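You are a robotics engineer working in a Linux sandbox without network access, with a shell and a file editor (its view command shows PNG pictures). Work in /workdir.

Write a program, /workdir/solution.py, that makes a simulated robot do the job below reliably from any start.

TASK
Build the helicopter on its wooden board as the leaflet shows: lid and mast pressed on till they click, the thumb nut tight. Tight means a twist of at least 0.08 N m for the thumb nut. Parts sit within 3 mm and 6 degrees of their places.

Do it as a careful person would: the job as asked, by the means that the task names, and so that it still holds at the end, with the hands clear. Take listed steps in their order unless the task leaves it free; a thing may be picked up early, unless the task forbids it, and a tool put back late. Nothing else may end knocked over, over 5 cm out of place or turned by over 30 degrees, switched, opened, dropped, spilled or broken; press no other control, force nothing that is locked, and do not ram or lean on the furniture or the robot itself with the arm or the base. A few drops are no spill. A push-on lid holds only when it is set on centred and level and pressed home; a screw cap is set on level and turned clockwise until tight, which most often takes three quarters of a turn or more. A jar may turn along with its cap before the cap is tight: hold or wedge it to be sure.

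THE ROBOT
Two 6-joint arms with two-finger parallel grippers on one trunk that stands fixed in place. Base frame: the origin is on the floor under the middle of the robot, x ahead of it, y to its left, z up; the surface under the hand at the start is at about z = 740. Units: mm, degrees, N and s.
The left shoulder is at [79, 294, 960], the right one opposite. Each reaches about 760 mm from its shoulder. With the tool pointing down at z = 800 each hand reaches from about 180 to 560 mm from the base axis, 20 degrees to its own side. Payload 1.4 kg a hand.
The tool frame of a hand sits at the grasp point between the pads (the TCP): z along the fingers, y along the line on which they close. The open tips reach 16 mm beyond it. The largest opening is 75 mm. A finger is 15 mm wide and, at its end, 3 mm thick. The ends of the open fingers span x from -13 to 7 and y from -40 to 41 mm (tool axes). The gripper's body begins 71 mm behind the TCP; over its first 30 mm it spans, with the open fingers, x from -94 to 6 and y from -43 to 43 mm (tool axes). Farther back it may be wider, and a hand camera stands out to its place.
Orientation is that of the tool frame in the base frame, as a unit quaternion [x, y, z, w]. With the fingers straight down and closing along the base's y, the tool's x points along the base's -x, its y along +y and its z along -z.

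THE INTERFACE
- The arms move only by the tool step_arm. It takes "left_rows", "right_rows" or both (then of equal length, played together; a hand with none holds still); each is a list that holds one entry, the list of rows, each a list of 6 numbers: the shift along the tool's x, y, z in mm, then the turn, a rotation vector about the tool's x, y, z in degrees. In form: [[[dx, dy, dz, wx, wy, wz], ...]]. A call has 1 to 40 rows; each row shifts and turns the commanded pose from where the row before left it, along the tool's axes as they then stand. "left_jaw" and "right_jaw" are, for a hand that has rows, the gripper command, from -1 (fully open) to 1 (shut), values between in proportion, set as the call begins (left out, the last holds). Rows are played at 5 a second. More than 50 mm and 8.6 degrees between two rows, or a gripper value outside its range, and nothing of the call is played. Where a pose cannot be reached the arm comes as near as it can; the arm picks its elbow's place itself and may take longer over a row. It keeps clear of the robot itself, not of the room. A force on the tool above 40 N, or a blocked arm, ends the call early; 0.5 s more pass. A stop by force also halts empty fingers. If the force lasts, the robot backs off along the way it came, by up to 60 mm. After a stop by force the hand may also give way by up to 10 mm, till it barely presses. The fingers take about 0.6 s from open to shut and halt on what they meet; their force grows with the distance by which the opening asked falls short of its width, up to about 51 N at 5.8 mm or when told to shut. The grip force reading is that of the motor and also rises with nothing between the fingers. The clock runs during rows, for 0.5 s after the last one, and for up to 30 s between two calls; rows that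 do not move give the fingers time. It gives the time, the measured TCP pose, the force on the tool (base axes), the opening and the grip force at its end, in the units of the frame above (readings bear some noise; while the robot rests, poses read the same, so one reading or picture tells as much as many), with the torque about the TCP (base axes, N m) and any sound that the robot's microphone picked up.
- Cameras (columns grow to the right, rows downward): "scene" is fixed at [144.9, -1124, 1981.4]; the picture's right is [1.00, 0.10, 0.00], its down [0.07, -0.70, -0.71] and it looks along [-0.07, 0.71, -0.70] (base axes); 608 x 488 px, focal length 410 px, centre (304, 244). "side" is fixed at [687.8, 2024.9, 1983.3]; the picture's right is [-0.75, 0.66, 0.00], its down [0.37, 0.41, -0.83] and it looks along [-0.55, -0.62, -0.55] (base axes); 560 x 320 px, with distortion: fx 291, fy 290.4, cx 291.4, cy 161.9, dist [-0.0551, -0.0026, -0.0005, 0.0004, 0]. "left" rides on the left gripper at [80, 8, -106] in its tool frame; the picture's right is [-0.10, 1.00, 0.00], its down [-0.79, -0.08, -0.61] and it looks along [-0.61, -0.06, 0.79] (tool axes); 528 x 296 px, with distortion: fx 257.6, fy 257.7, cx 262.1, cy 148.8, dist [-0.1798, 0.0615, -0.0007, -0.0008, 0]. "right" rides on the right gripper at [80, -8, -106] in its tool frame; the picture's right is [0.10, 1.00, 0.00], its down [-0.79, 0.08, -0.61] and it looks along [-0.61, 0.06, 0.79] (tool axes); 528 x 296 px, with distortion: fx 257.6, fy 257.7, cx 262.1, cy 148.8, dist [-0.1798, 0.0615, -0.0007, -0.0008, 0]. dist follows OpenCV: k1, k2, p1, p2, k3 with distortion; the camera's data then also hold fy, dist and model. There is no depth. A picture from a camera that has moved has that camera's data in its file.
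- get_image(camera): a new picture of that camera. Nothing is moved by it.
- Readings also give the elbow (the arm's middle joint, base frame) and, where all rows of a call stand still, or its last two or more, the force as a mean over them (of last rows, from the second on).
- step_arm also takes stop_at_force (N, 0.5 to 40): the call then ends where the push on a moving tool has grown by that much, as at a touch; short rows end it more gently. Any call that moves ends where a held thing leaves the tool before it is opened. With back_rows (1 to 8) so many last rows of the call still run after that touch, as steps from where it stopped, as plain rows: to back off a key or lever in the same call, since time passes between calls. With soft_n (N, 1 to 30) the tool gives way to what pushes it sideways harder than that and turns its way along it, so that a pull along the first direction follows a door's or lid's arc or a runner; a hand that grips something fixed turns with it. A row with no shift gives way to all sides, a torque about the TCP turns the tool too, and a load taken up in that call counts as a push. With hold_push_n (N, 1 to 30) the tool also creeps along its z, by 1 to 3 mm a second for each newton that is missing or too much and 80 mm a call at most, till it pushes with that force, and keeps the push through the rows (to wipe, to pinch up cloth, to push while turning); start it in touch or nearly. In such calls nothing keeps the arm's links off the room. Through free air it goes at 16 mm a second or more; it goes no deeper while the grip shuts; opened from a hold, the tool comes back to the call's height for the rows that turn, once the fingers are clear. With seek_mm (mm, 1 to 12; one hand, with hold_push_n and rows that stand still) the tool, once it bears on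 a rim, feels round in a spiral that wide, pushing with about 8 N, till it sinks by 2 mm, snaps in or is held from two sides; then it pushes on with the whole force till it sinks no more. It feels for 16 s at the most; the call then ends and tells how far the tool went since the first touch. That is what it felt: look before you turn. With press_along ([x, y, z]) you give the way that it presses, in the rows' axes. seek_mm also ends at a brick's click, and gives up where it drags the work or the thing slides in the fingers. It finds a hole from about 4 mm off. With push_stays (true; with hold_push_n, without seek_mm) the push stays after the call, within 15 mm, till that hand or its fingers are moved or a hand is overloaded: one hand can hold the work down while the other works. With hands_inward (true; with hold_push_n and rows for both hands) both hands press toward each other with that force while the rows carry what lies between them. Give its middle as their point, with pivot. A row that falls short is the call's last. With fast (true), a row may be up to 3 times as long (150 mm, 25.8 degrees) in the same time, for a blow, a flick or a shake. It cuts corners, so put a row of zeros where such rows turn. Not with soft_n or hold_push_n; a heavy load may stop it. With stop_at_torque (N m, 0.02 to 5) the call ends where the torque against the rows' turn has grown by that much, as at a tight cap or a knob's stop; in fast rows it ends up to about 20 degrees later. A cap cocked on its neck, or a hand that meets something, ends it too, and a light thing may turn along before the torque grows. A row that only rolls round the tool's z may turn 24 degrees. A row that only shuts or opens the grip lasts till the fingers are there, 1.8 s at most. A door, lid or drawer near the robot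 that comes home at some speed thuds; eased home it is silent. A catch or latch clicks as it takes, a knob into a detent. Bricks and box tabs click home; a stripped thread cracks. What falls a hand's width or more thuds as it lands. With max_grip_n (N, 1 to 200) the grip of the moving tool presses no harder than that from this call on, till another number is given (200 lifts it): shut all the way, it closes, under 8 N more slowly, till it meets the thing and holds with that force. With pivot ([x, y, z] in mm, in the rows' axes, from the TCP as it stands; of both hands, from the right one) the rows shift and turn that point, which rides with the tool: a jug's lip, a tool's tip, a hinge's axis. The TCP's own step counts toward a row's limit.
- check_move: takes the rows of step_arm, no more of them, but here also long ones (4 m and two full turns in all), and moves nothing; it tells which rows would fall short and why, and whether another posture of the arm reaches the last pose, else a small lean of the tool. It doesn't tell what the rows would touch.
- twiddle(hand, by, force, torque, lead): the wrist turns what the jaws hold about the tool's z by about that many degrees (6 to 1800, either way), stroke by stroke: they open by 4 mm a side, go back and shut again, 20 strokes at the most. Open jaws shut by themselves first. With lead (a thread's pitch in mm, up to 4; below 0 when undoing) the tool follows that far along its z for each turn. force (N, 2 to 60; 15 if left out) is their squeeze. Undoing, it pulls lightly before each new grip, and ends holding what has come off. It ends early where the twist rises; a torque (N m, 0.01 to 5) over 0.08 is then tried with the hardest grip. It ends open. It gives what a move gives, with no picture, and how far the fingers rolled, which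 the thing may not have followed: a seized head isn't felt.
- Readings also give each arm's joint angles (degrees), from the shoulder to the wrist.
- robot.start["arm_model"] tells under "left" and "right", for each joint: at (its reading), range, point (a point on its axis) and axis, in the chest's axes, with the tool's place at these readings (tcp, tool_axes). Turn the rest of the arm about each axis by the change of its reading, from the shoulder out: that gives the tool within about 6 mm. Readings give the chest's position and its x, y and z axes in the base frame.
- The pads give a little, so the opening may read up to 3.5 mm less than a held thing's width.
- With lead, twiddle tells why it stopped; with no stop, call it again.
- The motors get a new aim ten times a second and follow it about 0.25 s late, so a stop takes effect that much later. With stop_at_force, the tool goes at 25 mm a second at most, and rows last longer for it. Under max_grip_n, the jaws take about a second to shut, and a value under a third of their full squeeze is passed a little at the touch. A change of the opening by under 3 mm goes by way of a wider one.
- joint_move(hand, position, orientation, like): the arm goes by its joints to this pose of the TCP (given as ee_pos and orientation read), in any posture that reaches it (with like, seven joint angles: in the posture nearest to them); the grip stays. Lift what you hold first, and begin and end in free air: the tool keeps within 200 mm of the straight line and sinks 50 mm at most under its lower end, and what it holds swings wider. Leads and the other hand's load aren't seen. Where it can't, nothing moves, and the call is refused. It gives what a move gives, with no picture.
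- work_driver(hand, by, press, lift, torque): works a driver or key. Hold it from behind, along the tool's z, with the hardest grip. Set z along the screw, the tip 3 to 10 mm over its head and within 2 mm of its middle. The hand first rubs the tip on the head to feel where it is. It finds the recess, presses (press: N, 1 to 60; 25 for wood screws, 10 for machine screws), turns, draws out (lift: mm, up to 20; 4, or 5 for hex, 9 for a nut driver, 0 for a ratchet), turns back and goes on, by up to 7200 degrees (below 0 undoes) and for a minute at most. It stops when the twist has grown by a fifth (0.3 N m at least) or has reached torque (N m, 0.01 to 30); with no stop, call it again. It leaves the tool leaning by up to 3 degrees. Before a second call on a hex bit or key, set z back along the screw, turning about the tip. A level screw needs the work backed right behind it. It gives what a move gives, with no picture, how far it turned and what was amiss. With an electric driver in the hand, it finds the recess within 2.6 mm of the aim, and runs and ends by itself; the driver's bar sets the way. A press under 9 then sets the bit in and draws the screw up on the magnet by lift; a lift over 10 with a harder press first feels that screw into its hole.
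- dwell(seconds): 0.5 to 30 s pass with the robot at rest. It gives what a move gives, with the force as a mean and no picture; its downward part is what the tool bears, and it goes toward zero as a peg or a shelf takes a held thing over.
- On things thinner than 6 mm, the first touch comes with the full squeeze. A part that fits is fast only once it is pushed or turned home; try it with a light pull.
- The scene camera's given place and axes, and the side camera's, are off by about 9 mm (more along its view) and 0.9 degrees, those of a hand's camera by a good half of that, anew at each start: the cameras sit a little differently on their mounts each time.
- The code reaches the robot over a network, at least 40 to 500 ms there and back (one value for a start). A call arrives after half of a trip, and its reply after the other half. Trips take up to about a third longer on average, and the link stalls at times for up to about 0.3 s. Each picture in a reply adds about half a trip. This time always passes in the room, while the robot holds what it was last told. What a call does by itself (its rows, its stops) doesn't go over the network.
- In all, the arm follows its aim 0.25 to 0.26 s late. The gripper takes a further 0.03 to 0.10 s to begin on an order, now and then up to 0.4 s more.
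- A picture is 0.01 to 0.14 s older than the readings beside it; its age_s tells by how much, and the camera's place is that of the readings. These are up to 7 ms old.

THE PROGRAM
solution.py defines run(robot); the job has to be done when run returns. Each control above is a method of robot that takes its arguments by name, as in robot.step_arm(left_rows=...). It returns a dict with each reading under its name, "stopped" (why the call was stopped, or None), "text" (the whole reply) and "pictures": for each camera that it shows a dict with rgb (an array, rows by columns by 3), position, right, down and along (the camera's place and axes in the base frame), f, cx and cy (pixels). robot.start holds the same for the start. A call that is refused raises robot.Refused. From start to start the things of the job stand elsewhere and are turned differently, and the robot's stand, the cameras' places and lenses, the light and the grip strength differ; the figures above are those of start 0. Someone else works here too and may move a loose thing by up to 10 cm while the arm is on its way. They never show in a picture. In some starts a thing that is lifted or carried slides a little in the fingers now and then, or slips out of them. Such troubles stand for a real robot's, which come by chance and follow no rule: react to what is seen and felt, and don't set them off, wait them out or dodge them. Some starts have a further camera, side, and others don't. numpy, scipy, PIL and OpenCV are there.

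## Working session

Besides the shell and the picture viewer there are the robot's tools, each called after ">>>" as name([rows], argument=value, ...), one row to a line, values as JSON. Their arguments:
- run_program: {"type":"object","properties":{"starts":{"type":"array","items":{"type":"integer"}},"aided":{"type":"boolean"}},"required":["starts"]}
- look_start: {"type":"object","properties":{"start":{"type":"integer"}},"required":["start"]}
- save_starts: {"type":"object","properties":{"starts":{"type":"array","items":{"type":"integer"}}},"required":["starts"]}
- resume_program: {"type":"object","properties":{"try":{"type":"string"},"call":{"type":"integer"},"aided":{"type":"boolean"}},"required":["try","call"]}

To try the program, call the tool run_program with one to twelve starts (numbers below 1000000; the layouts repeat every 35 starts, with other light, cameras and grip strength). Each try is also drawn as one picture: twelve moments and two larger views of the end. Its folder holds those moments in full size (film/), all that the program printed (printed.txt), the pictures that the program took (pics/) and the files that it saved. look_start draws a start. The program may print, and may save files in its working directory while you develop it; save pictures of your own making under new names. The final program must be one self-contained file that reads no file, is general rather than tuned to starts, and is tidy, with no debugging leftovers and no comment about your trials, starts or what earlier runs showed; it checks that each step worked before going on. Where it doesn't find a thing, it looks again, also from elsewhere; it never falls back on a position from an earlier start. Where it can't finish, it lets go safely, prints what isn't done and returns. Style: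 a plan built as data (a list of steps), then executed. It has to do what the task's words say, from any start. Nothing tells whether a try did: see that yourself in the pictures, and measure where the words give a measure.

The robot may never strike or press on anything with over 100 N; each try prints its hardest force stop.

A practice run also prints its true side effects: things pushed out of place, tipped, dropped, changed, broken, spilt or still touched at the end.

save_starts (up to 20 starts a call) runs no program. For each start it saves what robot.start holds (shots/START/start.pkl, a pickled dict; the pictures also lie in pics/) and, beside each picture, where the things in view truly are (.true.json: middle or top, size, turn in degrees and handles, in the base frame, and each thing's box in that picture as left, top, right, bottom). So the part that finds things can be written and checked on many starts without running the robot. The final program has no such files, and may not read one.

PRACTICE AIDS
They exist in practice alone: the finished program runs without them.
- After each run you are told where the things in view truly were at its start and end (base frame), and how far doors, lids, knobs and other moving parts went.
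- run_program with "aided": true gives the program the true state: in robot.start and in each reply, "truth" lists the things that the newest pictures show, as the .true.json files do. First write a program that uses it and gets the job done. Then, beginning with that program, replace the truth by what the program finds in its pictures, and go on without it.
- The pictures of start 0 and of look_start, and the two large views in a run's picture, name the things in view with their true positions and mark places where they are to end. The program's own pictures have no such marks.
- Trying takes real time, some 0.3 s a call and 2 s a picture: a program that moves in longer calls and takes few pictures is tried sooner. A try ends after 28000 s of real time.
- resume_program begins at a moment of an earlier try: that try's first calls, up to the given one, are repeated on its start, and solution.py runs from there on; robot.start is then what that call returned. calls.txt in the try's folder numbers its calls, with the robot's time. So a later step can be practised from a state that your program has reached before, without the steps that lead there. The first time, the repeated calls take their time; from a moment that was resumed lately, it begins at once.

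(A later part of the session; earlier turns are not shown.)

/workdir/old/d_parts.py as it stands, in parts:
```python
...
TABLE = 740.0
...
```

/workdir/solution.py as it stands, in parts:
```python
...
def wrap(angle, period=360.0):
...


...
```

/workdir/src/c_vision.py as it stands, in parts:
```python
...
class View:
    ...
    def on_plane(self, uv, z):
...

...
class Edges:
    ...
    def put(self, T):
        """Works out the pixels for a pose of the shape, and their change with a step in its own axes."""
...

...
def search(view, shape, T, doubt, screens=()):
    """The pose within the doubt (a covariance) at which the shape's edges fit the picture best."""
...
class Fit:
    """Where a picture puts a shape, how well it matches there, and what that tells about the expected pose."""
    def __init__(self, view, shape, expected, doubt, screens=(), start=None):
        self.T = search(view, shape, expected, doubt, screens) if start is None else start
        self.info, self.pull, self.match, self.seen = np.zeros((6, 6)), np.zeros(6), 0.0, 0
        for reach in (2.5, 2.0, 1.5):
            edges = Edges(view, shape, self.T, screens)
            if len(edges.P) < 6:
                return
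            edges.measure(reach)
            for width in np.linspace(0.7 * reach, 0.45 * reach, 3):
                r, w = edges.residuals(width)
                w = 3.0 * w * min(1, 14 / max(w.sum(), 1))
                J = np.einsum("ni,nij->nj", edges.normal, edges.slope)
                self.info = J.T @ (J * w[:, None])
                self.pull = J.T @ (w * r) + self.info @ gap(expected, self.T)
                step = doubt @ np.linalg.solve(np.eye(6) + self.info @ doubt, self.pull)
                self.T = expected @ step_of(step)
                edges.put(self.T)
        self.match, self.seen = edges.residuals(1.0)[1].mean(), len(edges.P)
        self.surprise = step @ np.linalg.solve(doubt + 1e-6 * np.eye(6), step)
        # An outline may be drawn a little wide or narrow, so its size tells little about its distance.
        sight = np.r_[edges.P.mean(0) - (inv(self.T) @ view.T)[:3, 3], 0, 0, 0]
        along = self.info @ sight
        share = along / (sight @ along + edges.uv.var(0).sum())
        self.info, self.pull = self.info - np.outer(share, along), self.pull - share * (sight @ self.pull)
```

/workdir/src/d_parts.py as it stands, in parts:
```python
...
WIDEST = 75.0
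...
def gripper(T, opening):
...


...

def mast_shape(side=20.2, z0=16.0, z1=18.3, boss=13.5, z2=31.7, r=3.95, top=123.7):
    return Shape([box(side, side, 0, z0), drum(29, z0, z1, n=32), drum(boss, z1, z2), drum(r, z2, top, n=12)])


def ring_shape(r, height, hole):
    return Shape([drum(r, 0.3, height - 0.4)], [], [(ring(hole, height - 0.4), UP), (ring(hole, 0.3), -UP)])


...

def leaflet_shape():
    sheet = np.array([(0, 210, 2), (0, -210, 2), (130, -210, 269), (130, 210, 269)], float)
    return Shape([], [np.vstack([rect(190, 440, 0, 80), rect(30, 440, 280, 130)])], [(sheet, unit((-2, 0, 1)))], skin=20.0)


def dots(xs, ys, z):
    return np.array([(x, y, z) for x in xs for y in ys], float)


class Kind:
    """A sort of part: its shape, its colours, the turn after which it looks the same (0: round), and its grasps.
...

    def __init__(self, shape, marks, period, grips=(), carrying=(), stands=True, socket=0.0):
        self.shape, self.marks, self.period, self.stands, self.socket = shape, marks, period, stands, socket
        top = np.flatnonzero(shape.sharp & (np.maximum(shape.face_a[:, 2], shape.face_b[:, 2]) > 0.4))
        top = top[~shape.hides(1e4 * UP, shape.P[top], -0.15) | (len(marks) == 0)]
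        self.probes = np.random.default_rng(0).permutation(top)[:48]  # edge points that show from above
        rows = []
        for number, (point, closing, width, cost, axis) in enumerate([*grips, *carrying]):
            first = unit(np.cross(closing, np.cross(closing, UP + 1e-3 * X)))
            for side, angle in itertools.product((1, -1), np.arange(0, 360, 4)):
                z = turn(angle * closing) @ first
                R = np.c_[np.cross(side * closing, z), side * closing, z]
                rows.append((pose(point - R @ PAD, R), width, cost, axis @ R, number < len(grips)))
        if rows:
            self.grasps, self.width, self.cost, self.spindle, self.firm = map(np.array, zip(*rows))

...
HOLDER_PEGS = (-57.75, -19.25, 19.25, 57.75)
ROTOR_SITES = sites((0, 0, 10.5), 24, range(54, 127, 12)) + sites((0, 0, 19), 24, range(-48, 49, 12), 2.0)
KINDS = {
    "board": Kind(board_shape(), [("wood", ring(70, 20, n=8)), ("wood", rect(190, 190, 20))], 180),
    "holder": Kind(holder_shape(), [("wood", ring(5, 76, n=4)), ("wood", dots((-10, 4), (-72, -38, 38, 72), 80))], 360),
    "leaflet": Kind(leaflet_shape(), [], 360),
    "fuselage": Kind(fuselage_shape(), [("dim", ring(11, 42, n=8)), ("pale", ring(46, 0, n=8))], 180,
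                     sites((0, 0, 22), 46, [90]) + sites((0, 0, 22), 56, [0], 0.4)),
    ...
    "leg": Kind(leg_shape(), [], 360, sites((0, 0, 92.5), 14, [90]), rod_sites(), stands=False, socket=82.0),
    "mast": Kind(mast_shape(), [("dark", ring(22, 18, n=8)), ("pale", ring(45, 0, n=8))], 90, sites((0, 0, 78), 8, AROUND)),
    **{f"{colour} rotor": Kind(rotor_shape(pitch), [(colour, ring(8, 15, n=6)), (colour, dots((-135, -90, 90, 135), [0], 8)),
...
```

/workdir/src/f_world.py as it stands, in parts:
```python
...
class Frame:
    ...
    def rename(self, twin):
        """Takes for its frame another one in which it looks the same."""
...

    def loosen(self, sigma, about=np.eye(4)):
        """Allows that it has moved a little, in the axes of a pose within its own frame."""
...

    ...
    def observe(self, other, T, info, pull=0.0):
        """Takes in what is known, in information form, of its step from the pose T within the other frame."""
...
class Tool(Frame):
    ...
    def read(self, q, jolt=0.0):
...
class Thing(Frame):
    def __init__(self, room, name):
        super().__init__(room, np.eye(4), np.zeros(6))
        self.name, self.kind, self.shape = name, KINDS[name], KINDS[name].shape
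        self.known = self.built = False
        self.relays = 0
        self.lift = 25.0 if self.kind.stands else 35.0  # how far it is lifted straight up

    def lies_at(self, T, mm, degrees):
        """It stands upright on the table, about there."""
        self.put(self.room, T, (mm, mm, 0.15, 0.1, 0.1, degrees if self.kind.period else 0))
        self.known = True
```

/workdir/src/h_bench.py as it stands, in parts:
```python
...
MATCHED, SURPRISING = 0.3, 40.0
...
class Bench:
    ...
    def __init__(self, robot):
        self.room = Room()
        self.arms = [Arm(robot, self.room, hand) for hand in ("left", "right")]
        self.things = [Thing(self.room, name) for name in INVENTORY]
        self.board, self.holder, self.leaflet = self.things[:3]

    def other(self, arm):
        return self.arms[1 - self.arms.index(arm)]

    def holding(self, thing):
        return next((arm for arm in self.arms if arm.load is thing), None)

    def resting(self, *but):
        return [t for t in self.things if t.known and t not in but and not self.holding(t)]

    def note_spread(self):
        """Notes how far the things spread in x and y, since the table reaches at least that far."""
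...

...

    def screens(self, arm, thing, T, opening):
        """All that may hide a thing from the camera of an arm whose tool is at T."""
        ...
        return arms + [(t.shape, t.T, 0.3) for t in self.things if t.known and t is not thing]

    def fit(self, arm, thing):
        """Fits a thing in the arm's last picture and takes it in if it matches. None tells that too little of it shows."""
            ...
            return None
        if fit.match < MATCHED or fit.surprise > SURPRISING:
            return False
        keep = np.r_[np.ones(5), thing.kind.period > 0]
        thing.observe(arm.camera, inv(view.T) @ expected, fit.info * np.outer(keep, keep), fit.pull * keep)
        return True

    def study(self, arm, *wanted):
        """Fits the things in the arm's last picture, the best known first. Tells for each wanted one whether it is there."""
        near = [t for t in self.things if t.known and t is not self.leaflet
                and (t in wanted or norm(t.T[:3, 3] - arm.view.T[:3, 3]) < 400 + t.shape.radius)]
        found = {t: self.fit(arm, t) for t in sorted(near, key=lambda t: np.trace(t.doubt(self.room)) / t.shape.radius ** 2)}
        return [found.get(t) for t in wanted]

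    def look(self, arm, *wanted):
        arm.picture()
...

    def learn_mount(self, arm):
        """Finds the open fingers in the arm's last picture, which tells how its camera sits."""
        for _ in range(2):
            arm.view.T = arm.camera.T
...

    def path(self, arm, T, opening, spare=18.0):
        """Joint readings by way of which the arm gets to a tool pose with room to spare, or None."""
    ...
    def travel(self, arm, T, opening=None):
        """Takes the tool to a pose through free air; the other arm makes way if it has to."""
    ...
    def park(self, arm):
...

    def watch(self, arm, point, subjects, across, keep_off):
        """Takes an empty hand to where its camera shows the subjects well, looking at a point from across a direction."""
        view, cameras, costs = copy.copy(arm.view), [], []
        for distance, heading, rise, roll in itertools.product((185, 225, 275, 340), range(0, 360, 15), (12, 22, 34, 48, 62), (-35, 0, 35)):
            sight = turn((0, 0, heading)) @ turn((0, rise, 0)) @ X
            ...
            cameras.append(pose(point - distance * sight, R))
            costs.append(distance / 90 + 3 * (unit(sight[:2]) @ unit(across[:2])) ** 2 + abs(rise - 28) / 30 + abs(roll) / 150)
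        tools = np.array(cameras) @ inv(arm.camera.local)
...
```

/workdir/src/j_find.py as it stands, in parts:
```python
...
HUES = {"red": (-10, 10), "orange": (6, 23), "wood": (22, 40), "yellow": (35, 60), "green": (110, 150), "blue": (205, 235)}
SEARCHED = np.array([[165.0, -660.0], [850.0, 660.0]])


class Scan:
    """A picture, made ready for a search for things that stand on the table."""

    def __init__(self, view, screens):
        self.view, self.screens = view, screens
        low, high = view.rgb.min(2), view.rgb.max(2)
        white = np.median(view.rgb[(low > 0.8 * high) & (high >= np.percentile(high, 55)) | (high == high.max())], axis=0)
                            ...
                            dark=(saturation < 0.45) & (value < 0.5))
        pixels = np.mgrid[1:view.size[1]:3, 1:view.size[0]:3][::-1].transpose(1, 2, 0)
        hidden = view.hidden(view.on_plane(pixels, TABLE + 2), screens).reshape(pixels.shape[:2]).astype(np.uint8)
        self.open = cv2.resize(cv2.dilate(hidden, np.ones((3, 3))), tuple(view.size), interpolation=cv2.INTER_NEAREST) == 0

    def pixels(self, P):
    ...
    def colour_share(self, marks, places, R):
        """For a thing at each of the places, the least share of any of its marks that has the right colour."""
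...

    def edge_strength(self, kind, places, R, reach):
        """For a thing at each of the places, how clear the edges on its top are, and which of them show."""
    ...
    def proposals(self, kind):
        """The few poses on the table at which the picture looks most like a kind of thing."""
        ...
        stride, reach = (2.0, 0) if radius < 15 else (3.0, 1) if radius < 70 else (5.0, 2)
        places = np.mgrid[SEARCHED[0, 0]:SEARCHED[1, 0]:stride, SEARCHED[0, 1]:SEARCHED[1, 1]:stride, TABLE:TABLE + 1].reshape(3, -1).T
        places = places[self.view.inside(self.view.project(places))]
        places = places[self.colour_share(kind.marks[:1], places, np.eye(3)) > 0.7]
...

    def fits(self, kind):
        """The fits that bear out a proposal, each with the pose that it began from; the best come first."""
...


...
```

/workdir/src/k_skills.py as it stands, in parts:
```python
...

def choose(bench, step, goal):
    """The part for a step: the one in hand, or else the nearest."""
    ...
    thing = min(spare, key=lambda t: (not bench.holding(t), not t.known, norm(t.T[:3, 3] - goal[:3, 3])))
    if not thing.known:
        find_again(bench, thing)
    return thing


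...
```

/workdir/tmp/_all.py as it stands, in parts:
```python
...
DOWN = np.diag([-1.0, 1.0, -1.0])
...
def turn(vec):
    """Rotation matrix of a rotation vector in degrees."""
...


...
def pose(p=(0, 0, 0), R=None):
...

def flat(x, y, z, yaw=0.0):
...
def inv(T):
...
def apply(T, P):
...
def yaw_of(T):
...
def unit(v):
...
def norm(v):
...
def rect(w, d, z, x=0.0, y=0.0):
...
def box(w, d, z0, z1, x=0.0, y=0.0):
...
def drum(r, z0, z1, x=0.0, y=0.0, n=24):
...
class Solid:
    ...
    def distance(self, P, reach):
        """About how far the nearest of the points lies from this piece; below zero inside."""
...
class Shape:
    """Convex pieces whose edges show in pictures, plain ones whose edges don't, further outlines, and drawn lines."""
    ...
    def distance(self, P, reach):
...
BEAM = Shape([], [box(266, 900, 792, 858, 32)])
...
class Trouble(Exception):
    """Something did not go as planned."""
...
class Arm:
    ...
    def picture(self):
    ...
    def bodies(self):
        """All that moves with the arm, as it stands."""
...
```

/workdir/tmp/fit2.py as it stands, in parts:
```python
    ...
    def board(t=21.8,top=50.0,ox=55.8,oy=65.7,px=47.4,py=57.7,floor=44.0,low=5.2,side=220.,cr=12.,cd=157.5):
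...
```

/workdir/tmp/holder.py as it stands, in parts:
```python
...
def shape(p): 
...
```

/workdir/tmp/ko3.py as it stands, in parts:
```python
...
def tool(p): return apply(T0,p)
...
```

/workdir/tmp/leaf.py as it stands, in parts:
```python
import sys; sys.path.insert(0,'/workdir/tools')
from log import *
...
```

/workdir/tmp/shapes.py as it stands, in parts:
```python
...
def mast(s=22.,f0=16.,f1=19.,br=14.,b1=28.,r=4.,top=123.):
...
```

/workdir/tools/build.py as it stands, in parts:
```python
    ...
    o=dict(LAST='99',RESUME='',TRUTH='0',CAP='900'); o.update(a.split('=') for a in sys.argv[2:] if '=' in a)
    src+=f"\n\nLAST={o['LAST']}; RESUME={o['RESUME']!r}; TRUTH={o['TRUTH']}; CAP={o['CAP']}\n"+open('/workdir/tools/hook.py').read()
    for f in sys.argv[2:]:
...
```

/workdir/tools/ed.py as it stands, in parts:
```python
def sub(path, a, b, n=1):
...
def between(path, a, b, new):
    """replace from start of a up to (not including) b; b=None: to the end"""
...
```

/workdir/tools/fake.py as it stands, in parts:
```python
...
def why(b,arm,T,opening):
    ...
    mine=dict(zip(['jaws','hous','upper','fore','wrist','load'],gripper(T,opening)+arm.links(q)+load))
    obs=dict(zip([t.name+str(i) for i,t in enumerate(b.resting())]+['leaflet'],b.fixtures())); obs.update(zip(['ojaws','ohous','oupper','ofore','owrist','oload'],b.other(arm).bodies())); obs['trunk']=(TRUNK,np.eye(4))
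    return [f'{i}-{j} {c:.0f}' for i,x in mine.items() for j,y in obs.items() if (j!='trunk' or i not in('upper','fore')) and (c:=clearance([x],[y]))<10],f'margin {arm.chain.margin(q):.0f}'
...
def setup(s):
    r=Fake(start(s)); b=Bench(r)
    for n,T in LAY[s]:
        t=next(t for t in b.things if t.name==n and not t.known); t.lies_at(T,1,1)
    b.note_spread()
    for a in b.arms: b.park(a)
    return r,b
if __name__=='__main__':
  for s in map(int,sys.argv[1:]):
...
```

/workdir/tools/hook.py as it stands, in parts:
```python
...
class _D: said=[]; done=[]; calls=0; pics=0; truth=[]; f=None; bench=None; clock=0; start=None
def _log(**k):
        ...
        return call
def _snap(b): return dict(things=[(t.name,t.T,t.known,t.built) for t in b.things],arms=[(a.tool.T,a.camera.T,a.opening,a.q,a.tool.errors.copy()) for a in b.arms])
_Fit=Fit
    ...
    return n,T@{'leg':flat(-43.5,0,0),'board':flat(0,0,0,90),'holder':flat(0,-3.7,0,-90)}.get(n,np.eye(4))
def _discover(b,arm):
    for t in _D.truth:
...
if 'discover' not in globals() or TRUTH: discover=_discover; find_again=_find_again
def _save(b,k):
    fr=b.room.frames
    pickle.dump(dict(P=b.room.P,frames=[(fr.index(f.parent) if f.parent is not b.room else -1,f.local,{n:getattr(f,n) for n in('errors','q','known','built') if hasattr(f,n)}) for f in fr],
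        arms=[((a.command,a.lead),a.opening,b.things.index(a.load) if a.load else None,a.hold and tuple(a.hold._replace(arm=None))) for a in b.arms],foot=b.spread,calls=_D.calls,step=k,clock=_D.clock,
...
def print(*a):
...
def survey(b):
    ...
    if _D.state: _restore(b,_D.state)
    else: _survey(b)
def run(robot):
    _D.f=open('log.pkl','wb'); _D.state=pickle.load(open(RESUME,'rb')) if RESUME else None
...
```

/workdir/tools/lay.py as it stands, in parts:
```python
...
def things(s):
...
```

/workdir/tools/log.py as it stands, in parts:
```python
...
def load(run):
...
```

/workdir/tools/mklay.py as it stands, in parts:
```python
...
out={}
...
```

View /workdir/tmp/m.png

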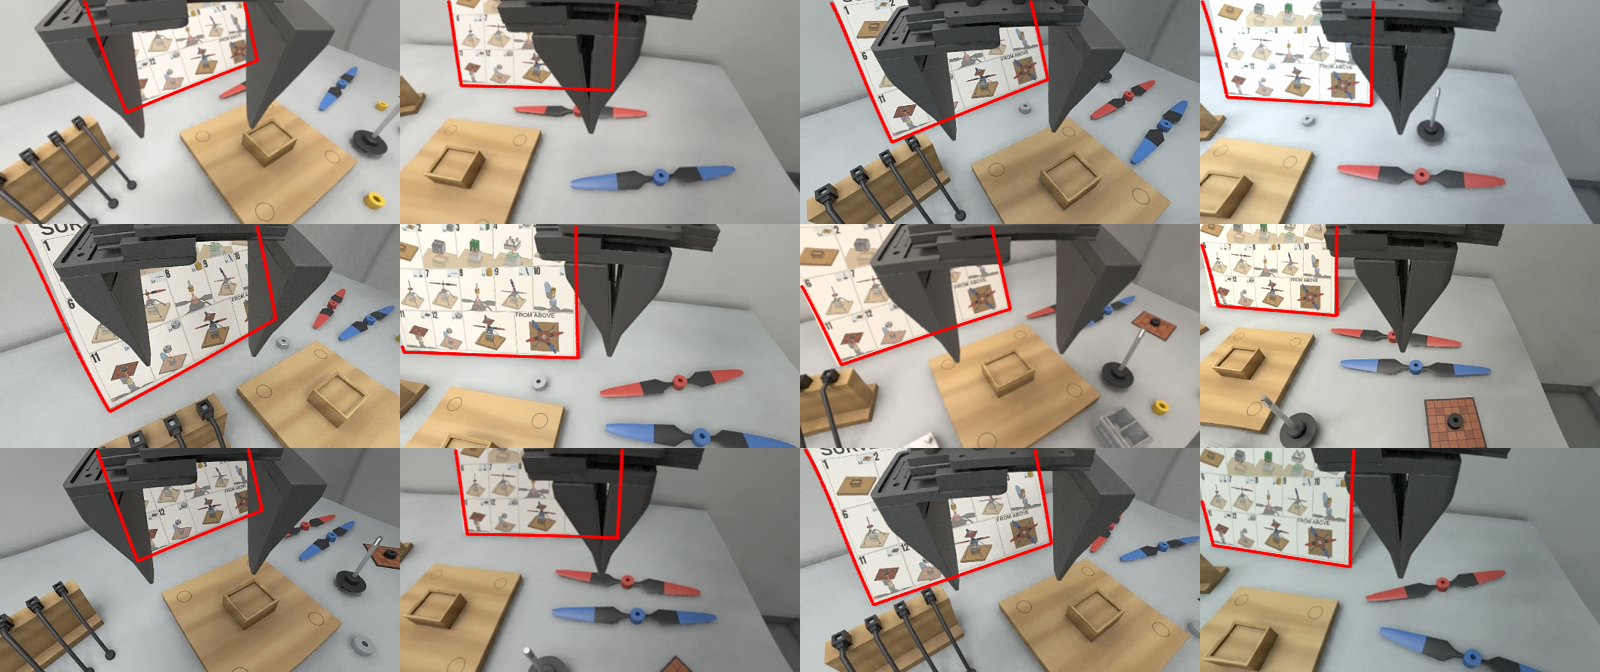

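```bash
cd /workdir; export OMP_NUM_THREADS=1 OPENBLAS_NUM_THREADS=1; cat > tmp/e1.py <<'E'
import sys; sys.path.insert(0,'/workdir/tools')
from ed import *
J='/workdir/src/j_find.py'
s=open(J).read()
head=s[:s.index('    def fits(self, kind):')]
head=head.replace('''SEARCHED = np.array([[165.0, -660.0], [850.0, 660.0]])
''','''SEARCHED = np.array([[165.0, -660.0], [850.0, 660.0]])
HINTED, FOUND, SURE = 0.36, 0.49, 0.58  # how well a shape matches a picture
''')
head=head.replace('''    def __init__(self, view, screens):
        self.view, self.screens = view, screens
''','''    def __init__(self, view, screens):
        self.view, self.screens, self.open = view, [], np.ones(view.rgb.shape[:2], bool)
''')
head=head.replace('''        pixels = np.mgrid[1:view.size[1]:3, 1:view.size[0]:3][::-1].transpose(1, 2, 0)
        hidden = view.hidden(view.on_plane(pixels, TABLE + 2), screens).reshape(pixels.shape[:2]).astype(np.uint8)
        self.open = cv2.resize(cv2.dilate(hidden, np.ones((3, 3))), tuple(view.size), interpolation=cv2.INTER_NEAREST) == 0
''','''        self.cover(screens)

    def cover(self, screens):
        """Leaves out what lies behind the screens."""
        view = self.view
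        pixels = np.mgrid[1:view.size[1]:3, 1:view.size[0]:3][::-1].transpose(1, 2, 0)
        hidden = view.hidden(view.on_plane(pixels, TABLE + 2), screens).reshape(pixels.shape[:2]).astype(np.uint8)
        self.open &= cv2.resize(cv2.dilate(hidden, np.ones((3, 3))), tuple(view.size), interpolation=cv2.INTER_NEAREST) == 0
        self.screens += screens
''')
head=head.replace('''        places = np.mgrid[SEARCHED[0, 0]:SEARCHED[1, 0]:stride, SEARCHED[0, 1]:SEARCHED[1, 1]:stride, TABLE:TABLE + 1].reshape(3, -1).T
''','''        places = table_grid(stride)
''')
head=head.replace('''class Scan:''','''def table_grid(stride, area=SEARCHED):
    return np.mgrid[area[0, 0]:area[1, 0]:stride, area[0, 1]:area[1, 1]:stride, TABLE:TABLE + 1].reshape(3, -1).T


class Scan:''')
tail='''    def verify(self, kind, T, slant, riders):
        """Fits a proposal, given how far the camera may be slanted. Tells how well it matches, also with what rides on it."""
        sight = np.r_[kind.shape.middle - (inv(T) @ self.view.T)[:3, 3], 0, 0, 0]
        doubt = np.diag([2.0, 2.0, 1.0, 1 + slant, 1 + slant, 3.0]) ** 2 + np.outer(sight, sight) * (0.015 + 0.015 * slant) ** 2
        fit = Fit(self.view, kind.shape, T, doubt, self.screens)
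        place, R = fit.T[None, :3, 3], fit.T[:3, :3]
        if self.edge_strength(kind, place, R, 0)[1].mean() < kind.showing or self.colour_share(kind.marks, place, R) < 0.6 or fit.seen < 20:
            fit.match = 0.0
        fits = [fit] + [Fit(self.view, t.shape, fit.T @ t.local, np.eye(6), self.screens + [(kind.shape, fit.T, 0.3)])
                        for t in riders if fit.match > HINTED]
        return sum(f.match * f.seen for f in fits) / (1 + sum(f.seen for f in fits)), T, fit

    def finds(self, kind, slant, riders):
        """The proposals with their fits, the best first. Each is tried against the turned pose that looks almost the same."""
        tried = [max((self.verify(kind, T @ other, slant, riders) for other in (np.eye(4), *kind.lookalikes)), key=lambda row: row[0])
                 for T in self.proposals(kind)]
        return [(T, fit) for _, T, fit in sorted(tried, key=lambda row: -row[0]) if fit.match > HINTED]

    def sheet_scores(self, places, yaw):
        """How much brighter than its surroundings the leaflet's rim would be at each of the places."""
        light, sides = cv2.GaussianBlur(np.log(self.view.rgb.min(2) + 20), (0, 0), 1), []
        for inset in (6, -8):
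            rim = [(210 - inset) * side * Y + height * SHEET_UP for side in (1, -1) for height in range(15, 200, 30)]
            rim += [y * Y + inset * SHEET_UP for y in range(-195, 196, 30)]
            u, v, shown = self.pixels(places[:, None] + apply(flat(0, 0, 2, yaw), rim))
            sides.append(np.where(shown, light[v, u], np.nan))
        return np.nan_to_num(np.clip(sides[0] - sides[1], -0.15, 0.15)).mean(1)


def overlap(shape, T, thing):
    """Whether a shape at a pose would be where a thing is."""
    D = inv(T) @ thing.T
    return min(shape.distance(apply(D, [thing.shape.middle]), 10), thing.shape.distance(apply(inv(D), [shape.middle]), 10)) < 6


def accept(bench, arm, name, T, fit):
    """Takes a find for one of the things of that name, unless it contradicts better ones."""
    ousted = [t for t in bench.resting(bench.leaflet) if overlap(KINDS[name].shape, T, t)]
    peers = [t for t in bench.unsure(name) if t.match < fit.match]
    if not peers or any(t.built or t.match >= fit.match for t in ousted):
        return
    thing = min(peers, key=lambda t: (t not in ousted, t.match, not t.known or norm(t.T[:3, 3] - T[:3, 3]) > 130, t.known))
    for other in ousted:
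        other.known, other.match = False, 0.0
    thing.lies_at(T, 60, 10)
    thing.take_in(arm.camera, fit)
    thing.oriented = name != "mast"


def discover(bench, arm):
    """Takes a picture, and searches it for the things whose places are not sure."""
    bench.look(arm)
    view, names = arm.view, [name for name, kind in KINDS.items() if kind.marks and bench.unsure(name)]
    scan = Scan(view, bench.robot_screens(arm, arm.tool.T, arm.opening))
    covered = [t for t in bench.things if t is bench.leaflet or t.parent is bench.holder]
    for name in names:
        view.T = arm.camera.T
        sure = [t for t in bench.resting(*covered) if t.built or t.match >= SURE]
        scan.cover([(t.shape, t.T, 1.0) for t in sure])
        covered += sure
        slant = np.sqrt(np.diag(arm.camera.doubt(bench.room))[3:].min())
        for T, fit in scan.finds(KINDS[name], slant, [t for t in bench.things if t.parent is bench.holder and name == "holder"]):
            if fit.match >= FOUND:
                accept(bench, arm, name, T, fit)
            else:
                bench.hints[name].append((fit.match, *T[:3, 3]))
    view.T = arm.camera.T
    return scan


def find(bench, thing):
    """Looks for a thing: where it was last, where pictures have hinted at it, and then all over the table."""
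    spots = [thing.T[:3, 3]] * 2 * (thing.T[2, 3] > 0) + [np.array(hint[1:]) for hint in sorted(bench.hints.pop(thing.name, []))[:-4:-1]]
    middle = (spots + [SEARCHED.mean(0)])[0][:2]
    spots += sorted(table_grid(200, SEARCHED + [[90, 160], [0, 0]]), key=lambda spot: norm(spot[:2] - middle))
    for spot in spots:
        spot = np.r_[spot[:2], TABLE]
        for arm in sorted(bench.arms, key=lambda arm: -arm.outward * spot[1]):
            if not arm.load and bench.watch(arm, spot, [], arm.view.T[:3, 2], [], (275, 340, 400), (34, 48, 62)):
                discover(bench, arm)
                break
        if thing.known and thing.match >= FOUND:
            return
    raise Trouble(f"the {thing.name} is nowhere to be seen")


def orient(bench, mast):
    """Finds how the mast's square socket is turned, which shows only from low down."""
    socket = apply(mast.T, (0, 0, 8))
    for arm in sorted(bench.arms, key=lambda arm: -arm.outward * socket[1]):
        if bench.watch(arm, socket, [mast], np.zeros(3), [], (150, 185, 225, 275, 340), (8, 14, 20, 26)):
            if not bench.look(arm, mast)[0]:
                mast.match = 0.0
                return
            arm.view.T, screens = arm.camera.T, bench.screens(arm, mast, arm.tool.T, arm.opening)
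            poses = [mast.T @ flat(0, 0, 0, yaw) for yaw in range(-45, 45, 9)]
            fits = [Fit(arm.view, MAST_FOOT, T, np.diag([0.5, 0.5, 0.5, 0.3, 0.3, 4]) ** 2, screens, T) for T in poses]
            mast.rename(flat(0, 0, 0, yaw_of(inv(mast.T) @ max(fits, key=lambda fit: fit.match).T)))
            mast.loosen((0, 0, 0, 0, 0, 4))
            mast.oriented = True
            return
    mast.oriented = True


# Where a left tool stands to look over its half of the table: x, y, z, heading, and lean away from the shoulder.
OUTLOOKS = [(340, 130, 960, -25, 0), (430, 80, 940, -25, 12), (215, 130, 935, -60, -10), (440, 300, 960, 0, 8),
            (225, 300, 940, 0, -16), (370, 470, 955, 15, 3), (190, 460, 940, 55, -12)]


def outlook(arm, x, y, z, heading, lean):
    return pose((x, y * arm.outward, z), turn((0, 0, heading * arm.outward)) @ turn((0, -lean, 0)) @ DOWN)


def survey(bench):
    """Looks over the table with both hands' cameras, and finds all things."""
    scans = []
    for arm in bench.arms:
        bench.park(arm)
        bench.learn_mount(arm)
    for arm in bench.arms:
        for number, place in enumerate(OUTLOOKS):
            bench.travel(arm, outlook(arm, *place), WIDEST if number < 2 else 0)
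            if number < 2:
                bench.learn_mount(arm)
            scans.append(discover(bench, arm))
        bench.park(arm)
    places, yaws = table_grid(8, np.array([[450, -400], [880, 300]])), range(-14, 15, 2)
    scores = np.array([sum(scan.sheet_scores(places, yaw) for scan in scans if scan.view.T[0, 2] > 0.4) for yaw in yaws])
    yaw, place = np.unravel_index(scores.argmax(), scores.shape)
    bench.leaflet.lies_at(flat(*places[place], yaws[yaw]), 0, 0)
    for thing in bench.things:
        if not thing.known:
            find(bench, thing)
    bench.note_spread()


'''
open(J,'w').write(head+tail)

D='/workdir/src/d_parts.py'
between(D,'def mast_shape(','def ring_shape','''def mast_shapes(side=20.2, z0=16.0, z1=18.3, boss=13.5, z2=31.7, r=3.95, top=123.7):
    """The mast, and its foot alone."""
    socket, disc = box(side, side, 0, z0), drum(29, z0, z1, n=32)
    return Shape([socket, disc, drum(boss, z1, z2), drum(r, z2, top, n=12)]), Shape([socket], [disc], spacing=0.7)


''')
between(D,'def leaflet_shape','def dots','')
sub(D,'''    def __init__(self, shape, marks, period, grips=(), carrying=(), stands=True, socket=0.0):
        self.shape, self.marks, self.period, self.stands, self.socket = shape, marks, period, stands, socket
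''','''    def __init__(self, shape, marks, period, grips=(), carrying=(), stands=True, socket=0.0, lookalikes=(), showing=0.5):
        self.shape, self.marks, self.period, self.stands, self.socket = shape, marks, period, stands, socket
        self.lookalikes, self.showing = lookalikes, showing
''')
sub(D,'''ROTOR_SITES =''','''MAST, MAST_FOOT = mast_shapes()
SHEET_UP = unit((130, 0, 267))
ROTOR_SITES =''')
sub(D,'rect(190, 190, 20))], 180),','rect(190, 190, 20))], 180,\n                  lookalikes=[flat(0, 0, 0, 90)], showing=0.7),')
sub(D,'(-72, -38, 38, 72), 80))], 360),','(-72, -38, 38, 72), 80))], 360,\n                   lookalikes=[flat(-7.6, 0, 0, 180)]),')
sub(D,'Kind(leaflet_shape(), [], 360)','Kind(Shape([], [np.vstack([rect(190, 440, 0, 85), rect(30, 440, 280, 135)])], skin=20.0), [], 360)')
sub(D,'Kind(mast_shape(),','Kind(MAST,')

C='/workdir/src/c_vision.py'
sub(C,'''        self.T = search(view, shape, expected, doubt, screens) if start is None else start
''','''        self.T = search(view, shape, expected, doubt, screens) if start is None else start
        self.expected = inv(view.T) @ expected
''')

F='/workdir/src/f_world.py'
sub(F,'''        self.known = self.built = False
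        self.relays = 0
''','''        self.known = self.built = False
        self.oriented, self.relays = True, 0
        self.match = 0.0  # the best that it has matched a picture since it was last missed
''')
sub(F,'''        self.known = True
''','''        self.known = True

    def take_in(self, camera, fit):
        keep = np.r_[np.ones(5), self.kind.period > 0]
        self.observe(camera, fit.expected, fit.info * np.outer(keep, keep), fit.pull * keep)
        self.match = max(self.match, fit.match)
''')

H='/workdir/src/h_bench.py'
sub(H,'''        self.board, self.holder, self.leaflet = self.things[:3]
''','''        self.board, self.holder, self.leaflet = self.things[:3]
        self.hints = collections.defaultdict(list)
        for leg, y in zip(self.things[-4:], HOLDER_PEGS):
            leg.put(self.holder, flat(0, y, 0), (0.4, 0.4, 0.2, 0.5, 0.3, 1.5))
            leg.known = True
''')
sub(H,'''    def resting(self, *but):
        return [t for t in self.things if t.known and t not in but and not self.holding(t)]
''','''    def placed(self):
        return [t for t in self.things if t.known and (t.parent is not self.holder or self.holder.known)]

    def resting(self, *but):
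        return [t for t in self.placed() if t not in but and not self.holding(t)]

    def unsure(self, name):
        return [t for t in self.things if t.name == name and t.match < SURE and not t.built and not self.holding(t)]
''')
between(H,'    def screens(self','    def fit(self','''    def robot_screens(self, arm, T, opening):
        return [(*body, 1.5) for body in gripper(T, opening)[:1] + self.other(arm).bodies()[:5]] + [(BEAM, np.eye(4), 12)]

    def screens(self, arm, thing, T, opening):
        """All that may hide a thing from the camera of an arm whose tool is at T."""
        return self.robot_screens(arm, T, opening) + [(t.shape, t.T, 0.3) for t in self.placed() if t not in (thing, self.leaflet)]

''')
between(H,'        if fit.match < MATCHED or fit.surprise','    def look(self','''        if fit.match < MATCHED or fit.surprise > SURPRISING:
            thing.match = 0.0
            return False
        thing.take_in(arm.camera, fit)
        return True

    def study(self, arm, *wanted):
        """Fits the things in the arm's last picture, the best known first. Tells for each wanted one whether it is there."""
        near = [t for t in self.placed() if t is not self.leaflet
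                and (t in wanted or norm(t.T[:3, 3] - arm.view.T[:3, 3]) < 400 + t.shape.radius)]
        found = {t: self.fit(arm, t) for t in sorted(near, key=lambda t: np.trace(t.doubt(self.room)) / t.shape.radius ** 2)}
        return [found.get(t) for t in wanted]

''')
sub(H,'''        """Finds the open fingers in the arm's last picture, which tells how its camera sits."""
''','''        """Finds the open fingers in a picture, which tells how the arm's camera sits."""
        arm.picture()
''')
sub(H,'''    def watch(self, arm, point, subjects, across, keep_off):''','''    def watch(self, arm, point, subjects, across, keep_off, distances=(185, 225, 275, 340), rises=(12, 22, 34, 48, 62)):''')
sub(H,'itertools.product((185, 225, 275, 340), range(0, 360, 15), (12, 22, 34, 48, 62), (-35, 0, 35))','itertools.product(distances, range(0, 360, 15), rises, (-35, 0, 35))')
sub(H,'abs(rise - 28) / 30','abs(rise - np.median(rises) + 6) / 30')

K='/workdir/src/k_skills.py'
sub(K,'''    if not thing.known:
        find_again(bench, thing)
    return thing
''','''    locate(bench, thing)
    return thing
''')
sub(K,'''        if not thing.known:
            find_again(bench, thing)
''','''        locate(bench, thing)
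''')
sub(K,'''def choose(''','''def locate(bench, thing):
    """Makes sure that it is known where a thing lies, and how it is turned."""
    if not thing.known:
        find(bench, thing)
    if not thing.oriented:
        orient(bench, thing)


def choose(''')
E
python tmp/e1.py; cat tools/ed.py; grep -n "known" src/k_skills.py
```

```text
def sub(path, a, b, n=1):
    path='/workdir/'+path; s=open(path).read()
    assert a in s, (path,a)
    open(path,'w').write(s.replace(a,b) if n==0 else s.replace(a,b,n))
def between(path, a, b, new):
    """replace from start of a up to (not including) b; b=None: to the end"""
    path='/workdir/'+path; s=open(path).read()
    i=s.index(a); j=len(s) if b is None else s.index(b,i+1)
    open(path,'w').write(s[:i]+new+s[j:])
9:        thing.known = False
39:            thing.known = giver is not None
48:        thing.known = giver is not None
241:    thing = min(spare, key=lambda t: (not bench.holding(t), not t.known, norm(t.T[:3, 3] - goal[:3, 3])))
242:    if not thing.known:
276:        if not thing.known:Traceback (most recent call last):
  File "/workdir/tmp/e1.py", line 176, in <module>
    between(D,'def mast_shape(','def ring_shape','''def mast_shapes(side=20.2, z0=16.0, z1=18.3, boss=13.5, z2=31.7, r=3.95, top=123.7):
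    ~~~~~~~^^^^^^^^^^^^^^^^^^^^^^^^^^^^^^^^^^^^^^^^^^^^^^^^^^^^^^^^^^^^^^^^^^^^^^^^^^^^^^^^^^^^^^^^^^^^^^^^^^^^^^^^^^^^^^^^^^^^^^^^^^^^^
        """The mast, and its foot alone."""
        ^^^^^^^^^^^^^^^^^^^^^^^^^^^^^^^^^^^
    ...<3 lines>...
    
    
    ''')
    ^^^^
  File "/workdir/tools/ed.py", line 7, in between
    path='/workdir/'+path; s=open(path).read()
                             ~~~~^^^^^^
FileNotFoundError: [Errno 2] No such file or directory: '/workdir//workdir/src/d_parts.py'
```

```bash
cd /workdir; export OMP_NUM_THREADS=1 OPENBLAS_NUM_THREADS=1; python - <<'E'
s=open('tmp/e1.py').read()
s="import sys; sys.path.insert(0,'/workdir/tools')\nfrom ed import *\n"+s[s.index("D='/workdir/src/d_parts.py'"):].replace("'/workdir/src","'src")
exec(s)
J='src/j_find.py'
sub(J,"if thing.known and thing.match >= FOUND:","if thing.match > HINTED:")
sub(J,'''        if not thing.known:
            find(bench, thing)''','''        if thing.kind.marks and thing.match < HINTED:
            find(bench, thing)''')
sub(K,'''    if not thing.known:
        find(bench, thing)
    if not thing.oriented:''','''    root = bench.holder if thing.parent is bench.holder else thing
    if root.match < MATCHED and not bench.holding(thing):
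        find(bench, root)
    if not thing.oriented:''')
sub(K,"        thing.known = False\n","        thing.known, thing.match = False, 0.0\n")
sub(K,"            thing.known = giver is not None\n","            thing.match = bench.holder.match = 0.0\n")
sub(K,"        thing.known = giver is not None\n","        thing.match = bench.holder.match = 0.0\n")
Hk='tools/hook.py'
between(Hk,'def _discover','def _save','')
sub(Hk,"('errors','q','known','built')","('errors','q','known','built','match','oriented','relays')")
sub(Hk,"things=[(t.name,t.T,t.known,t.built) for t in b.things]","things=[(t.name,t.T,t in b.placed(),t.built) for t in b.things]")
sub(Hk,'''    else: _survey(b)
''','''    else:
        _survey(b); print('surveyed',_D.calls,f'cpu {time.process_time():.0f}',*[f'{t.name[:4]} {t.match:.2f}' for t in b.things if t.kind.marks]); _log(t='survey',**_snap(b))
_accept=accept
def accept(b,arm,name,T,fit):
    _accept(b,arm,name,T,fit); _log(t='accept',name=name,T=T,match=fit.match,n=arm.shot)
''')
E
cat > tools/sur.py <<'E'
"""Compares a run's survey with the truth of its layout."""
import sys; sys.path.insert(0,'/workdir/tools')
from log import *
LAY=pickle.load(open('/workdir/tmp/lay.pkl','rb'))
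for d in sorted(glob.glob(f'/workdir/runs/{sys.argv[1]}_*')):
    r=os.path.basename(d); s=int(r.split('start')[1])%35; d,L=load(r); e=[e for e in L if e['t']=='survey']
    if not e: print(r,'no survey',[x['text'] for x in L if x['t']=='note']); continue
    e=e[0]; out=[]; D=[]
    for n,T,known,built in e['things']:
        c=[P for m,P in LAY[s] if m==n]
        if not c or n=='leg': continue
        P=min(c,key=lambda P:norm(P[:2,3]-T[:2,3])); dist=norm(P[:2,3]-T[:2,3]); ang=wrap(yaw_of(T)-yaw_of(P),KINDS[n].period or 1e-9); D.append(dist)
        if not known or dist>30 or (abs(ang)>7 and n!='mast'): out.append(f'{n} {known} d{dist:.0f} a{ang:.0f}')
    ms=[float(x) for t in L if t['t']=='note' and 'surveyed' in t['text'] for x in t['text'].split() if '0.' in x]
    print(r,'pics',sum(x['t']=='image' and x['call']<=e['call'] for x in L),f'median {np.median(D):.0f} least match {min(ms)}','leaflet',e['things'][2][1][:2,3],*out)
E
python tools/build.py dev tmp/nutexp.py CAP=1600; grep -n "find_again\|hang_legs" solution.py
```

```text
2100 lines
```

```bash
cd /workdir; export OMP_NUM_THREADS=1 OPENBLAS_NUM_THREADS=1; python - <<'E'
import sys; sys.path.insert(0,'/workdir/tools')
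from ed import *
F='tools/fake.py'
sub(F,"[t.name+str(i) for i,t in enumerate(b.resting())]+['leaflet']","[t.name+str(i) for i,t in enumerate(b.resting())]")
sub(F,'''    for n,T in LAY[s]:
        t=next(t for t in b.things if t.name==n and not t.known); t.lies_at(T,1,1)
''','''    for n,T in LAY[s]:
        if n=='leg': continue
        t=next(t for t in b.things if t.name==n and not t.known); t.lies_at(T,1,1); t.match=1
    y=b.board.T[1,3]+30; P=np.vstack([apply(t.T,t.shape.corners) for t in b.resting()])
    b.leaflet.lies_at(flat(P[np.abs(P[:,1]-y)<230,0].max()+25,y,TABLE),0,0)
''')
E
cat > tools/dry.sh <<'E'
cd /workdir; export OMP_NUM_THREADS=1 OPENBLAS_NUM_THREADS=1
nice python tools/fake.py "$@" > tmp/dry_a.txt 2>&1; echo > tmp/dry_b.txt
E
(setsid bash tools/dry.sh 3 5 29 4 20 21 24 12 18 0 1 2 6 7 8 9 10 11 13 14 15 16 17 19 22 23 25 26 27 28 30 31 32 33 34 >/dev/null 2>&1 &) ; sleep 20; cat tmp/dry_a.txt
```

```text
#1 board [415. -70.] |  |  |  |  | fuse L0.7t18 | cell R1.1t6d12 | cell R2.6t42d16 | lid L1.3t18 | leg L10.4t43@27>relay | leg R9.8t72@82>relay | leg L2.0t18d6@92 | leg R3.0t48d6@92 | mast R0.1t18 | red  R2.7t30d3@19 | spac R2.0t18d6[6s] | blue R1.7t18@10 | spac R2.5t18d3 | pane R0.3t24 | nut R1.6t18[5s] calls 353 rows 2284 pics 205 cpu 55

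#3 board [465. -20.] |  |  |  |  R7.0t0>relay[6s] | fuse R0.1t12 | cell R1.5t18d16 | cell L1.6t24d12 | lid L1.4t18 | leg L9.3t54@47>relay | leg L9.5t72@82>relay | leg L2.0t18d6@92 | leg FAIL no grasp of the leg is within reach | mast R0.3t24 | red  R2.8t30d3@19 | spac R2.3t24d6 | blue R2.0t30@10 | spac R2.3t24d6 | pane R0.4t30 | nut R2.0t24 calls 343 rows 2249 pics 197 cpu 53

#5 board [465. -70.] |  |  |  |  | fuse R0.0t6 | cell R1.4t12d12 | cell L1.9t30d16 | lid L1.8t30 | leg L9.5t66@82>relay | leg L9.9t49@27>relay | leg L2.2t24d6@92 | leg FAIL no grasp of the leg is within reach | mast R0.2t18 | red  R2.7t30d3@19 | spac R2.1t24d6 | blue R1.8t24@10 
```

>>> run_program(starts=[13,16], aided=true)

```text
start 13: the program crashed; ended at 12 s after 7 calls; force stops 0; side effects: none; picture: runs/015_start13/film.png
truly, at the start (base frame, mm): fuselage middle [397.0, 432.0, 762.0], turned 39.0 degrees; flight cell middle [432.0, 238.0, 765.0], turned -169.0 degrees; flight cell middle [394.0, 139.0, 765.0], turned 172.0 degrees; landing leg middle [519.0, 270.0, 789.0], turned -155.0 degrees; landing leg middle [535.0, 235.0, 789.0], turned -155.0 degrees; landing leg middle [551.0, 201.0, 789.0], turned -155.0 degrees; landing leg middle [567.0, 166.0, 789.0], turned -155.0 degrees; red rotor middle [647.0, -242.0, 748.0], turned 95.0 degrees; mast spacer middle [307.0, -142.0, 748.0], turned -115.0 degrees; blue rotor middle [507.0, -406.0, 748.0], turned -79.0 degrees; mast spacer middle [401.0, -402.0, 748.0], turned -166.0 degrees; solar panel middle [338.0, -528.0, 748.0], turned 160.0 degrees; fuselage lid middle [344.0, 234.0, 757.0], turned 17.0 degrees; rotor mast middle [365.0, -243.0, 802.0], turned 81.0 degrees; thumb nut middle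 [335.0, -360.0, 747.0], turned 33.0 degrees; leg holder middle [588.0, 239.0, 787.0], turned -65.0 degrees
truly, at the end (base frame, mm): fuselage middle [397.0, 432.0, 762.0], turned 39.0 degrees; flight cell middle [432.0, 238.0, 765.0], turned -169.0 degrees; flight cell middle [394.0, 139.0, 765.0], turned 172.0 degrees; landing leg middle [519.0, 270.0, 789.0], turned -155.0 degrees; landing leg middle [535.0, 235.0, 789.0], turned -155.0 degrees; landing leg middle [551.0, 201.0, 789.0], turned -155.0 degrees; landing leg middle [567.0, 166.0, 789.0], turned -155.0 degrees; red rotor middle [647.0, -242.0, 748.0], turned 95.0 degrees; mast spacer middle [307.0, -142.0, 748.0], turned -115.0 degrees; blue rotor middle [507.0, -406.0, 748.0], turned -79.0 degrees; mast spacer middle [401.0, -402.0, 748.0], turned -166.0 degrees; solar panel middle [338.0, -528.0, 748.0], turned 160.0 degrees; fuselage lid middle [344.0, 234.0, 757.0], turned 17.0 degrees; rotor mast middle [365.0, -243.0, 802.0], turned 81.0 degrees; thumb nut middle [335.0, -360.0, 747.0], turned 33.0 degrees; build board middle [465.0, -70.0, 765.0], turned -90.0 degrees
Traceback (most recent call last):
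  File "solution.py", line 2061, in run
    try: _run(_Robot(robot,_D.start))
         ~~~~^^^^^^^^^^^^^^^^^^^^^^^^
  File "solution.py", line 1962, in run
    survey(bench)
    ~~~~~~^^^^^^^
  File "solution.py", line 2053, in survey
    _survey(b); print('surveyed',_D.calls,f'cpu {time.process_time():.0f}',*[f'{t.name[:4]} {t.match:.2f}' for t in b.things if t.kind.marks]); _log(t='survey',**_snap(b))
    ~~~~~~~^^^
  File "solution.py", line 1616, in survey
    bench.travel(arm, outlook(arm, *place), WIDEST if number < 2 else 0)
    ~~~~~~~~~~~~^^^^^^^^^^^^^^^^^^^^^^^^^^^^^^^^^^^^^^^^^^^^^^^^^^^^^^^^
  File "solution.py", line 1154, in travel
    raise Trouble(f"the {arm.hand} arm finds no free way")
<run_path>.Trouble: the left arm finds no free way

start 16: the program crashed; ended at 11 s after 7 calls; force stops 0; side effects: none; picture: runs/015_start16/film.png
truly, at the start (base frame, mm): fuselage middle [329.0, 202.0, 762.0], turned 129.0 degrees; flight cell middle [251.0, 250.0, 765.0], turned 27.0 degrees; flight cell middle [309.0, 105.0, 765.0], turned 71.0 degrees; landing leg middle [476.0, 247.0, 789.0], turned -173.0 degrees; landing leg middle [480.0, 210.0, 789.0], turned -173.0 degrees; landing leg middle [485.0, 172.0, 789.0], turned -173.0 degrees; landing leg middle [489.0, 134.0, 789.0], turned -173.0 degrees; red rotor middle [592.0, -367.0, 748.0], turned -71.0 degrees; mast spacer middle [255.0, -31.0, 748.0], turned -166.0 degrees; blue rotor middle [451.0, -408.0, 748.0], turned -103.0 degrees; mast spacer middle [230.0, -106.0, 748.0], turned -178.0 degrees; solar panel middle [276.0, -335.0, 748.0], turned 80.0 degrees; fuselage lid middle [350.0, 428.0, 757.0], turned -30.0 degrees; rotor mast middle [230.0, -220.0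, 802.0], turned 93.0 degrees; thumb nut middle [300.0, -218.0, 747.0], turned -153.0 degrees; build board middle [415.0, -70.0, 765.0], turned -90.0 degrees
truly, at the end (base frame, mm): fuselage middle [329.0, 202.0, 762.0], turned 129.0 degrees; flight cell middle [251.0, 250.0, 765.0], turned 27.0 degrees; flight cell middle [309.0, 105.0, 765.0], turned 71.0 degrees; landing leg middle [476.0, 247.0, 789.0], turned -173.0 degrees; landing leg middle [480.0, 210.0, 789.0], turned -173.0 degrees; landing leg middle [485.0, 172.0, 789.0], turned -173.0 degrees; landing leg middle [489.0, 134.0, 789.0], turned -173.0 degrees; red rotor middle [592.0, -367.0, 748.0], turned -71.0 degrees; mast spacer middle [255.0, -31.0, 748.0], turned -166.0 degrees; blue rotor middle [451.0, -408.0, 748.0], turned -103.0 degrees; mast spacer middle [230.0, -106.0, 748.0], turned -178.0 degrees; solar panel middle [276.0, -335.0, 748.0], turned 80.0 degrees; fuselage lid middle [350.0, 428.0, 757.0], turned -30.0 degrees; rotor mast middle [230.0, -220.0, 802.0], turned 93.0 degrees; thumb nut middle [300.0, -218.0, 747.0], turned -153.0 degrees; leg holder middle [532.0, 196.0, 787.0], turned -83.0 degrees
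Traceback (most recent call last):
  File "solution.py", line 2061, in run
    try: _run(_Robot(robot,_D.start))
         ~~~~^^^^^^^^^^^^^^^^^^^^^^^^
  File "solution.py", line 1962, in run
    survey(bench)
    ~~~~~~^^^^^^^
  File "solution.py", line 2053, in survey
    _survey(b); print('surveyed',_D.calls,f'cpu {time.process_time():.0f}',*[f'{t.name[:4]} {t.match:.2f}' for t in b.things if t.kind.marks]); _log(t='survey',**_snap(b))
    ~~~~~~~^^^
  File "solution.py", line 1616, in survey
    bench.travel(arm, outlook(arm, *place), WIDEST if number < 2 else 0)
    ~~~~~~~~~~~~^^^^^^^^^^^^^^^^^^^^^^^^^^^^^^^^^^^^^^^^^^^^^^^^^^^^^^^^
  File "solution.py", line 1154, in travel
    raise Trouble(f"the {arm.hand} arm finds no free way")
<run_path>.Trouble: the left arm finds no free way
```

```bash
cd /workdir; export OMP_NUM_THREADS=1 OPENBLAS_NUM_THREADS=1; python - <<'E'
import sys; sys.path.insert(0,'/workdir/tools')
from log import *
for r in ('015_start13','015_start16'):
    d,L=load(r)
    for e in L:
        if e['t']=='accept': print(e['name'],e['T'][:3,3],round(yaw_of(e['T'])),round(e['match'],2))
        if e['t']=='call': print(e['call'],e['r']['left_ee_pos'])
E
ls runs/015_start13/pics
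```

```text
1 [269.4, 439.7, 1008.6]
3 [269.5, 439.7, 1008.8]
5 [339.6, 129.8, 960.3]
cell [387. 141. 740.] 167 0.82
cell [426. 237. 740.] 13 0.75
1 [270.8, 440.3, 1009.8]
3 [270.9, 440.3, 1010.0]
5 [339.0, 129.9, 961.8]
cell [312.  99. 740.] 77 0.69
000_left.json
000_left.png
000_right.json
000_right.png
000_scene.json
000_scene.png
000_side.json
000_side.png
002_left.json
002_left.png
005_right.json
005_right.png
007_left.json
007_left.png
008_left.json
008_left.png
```

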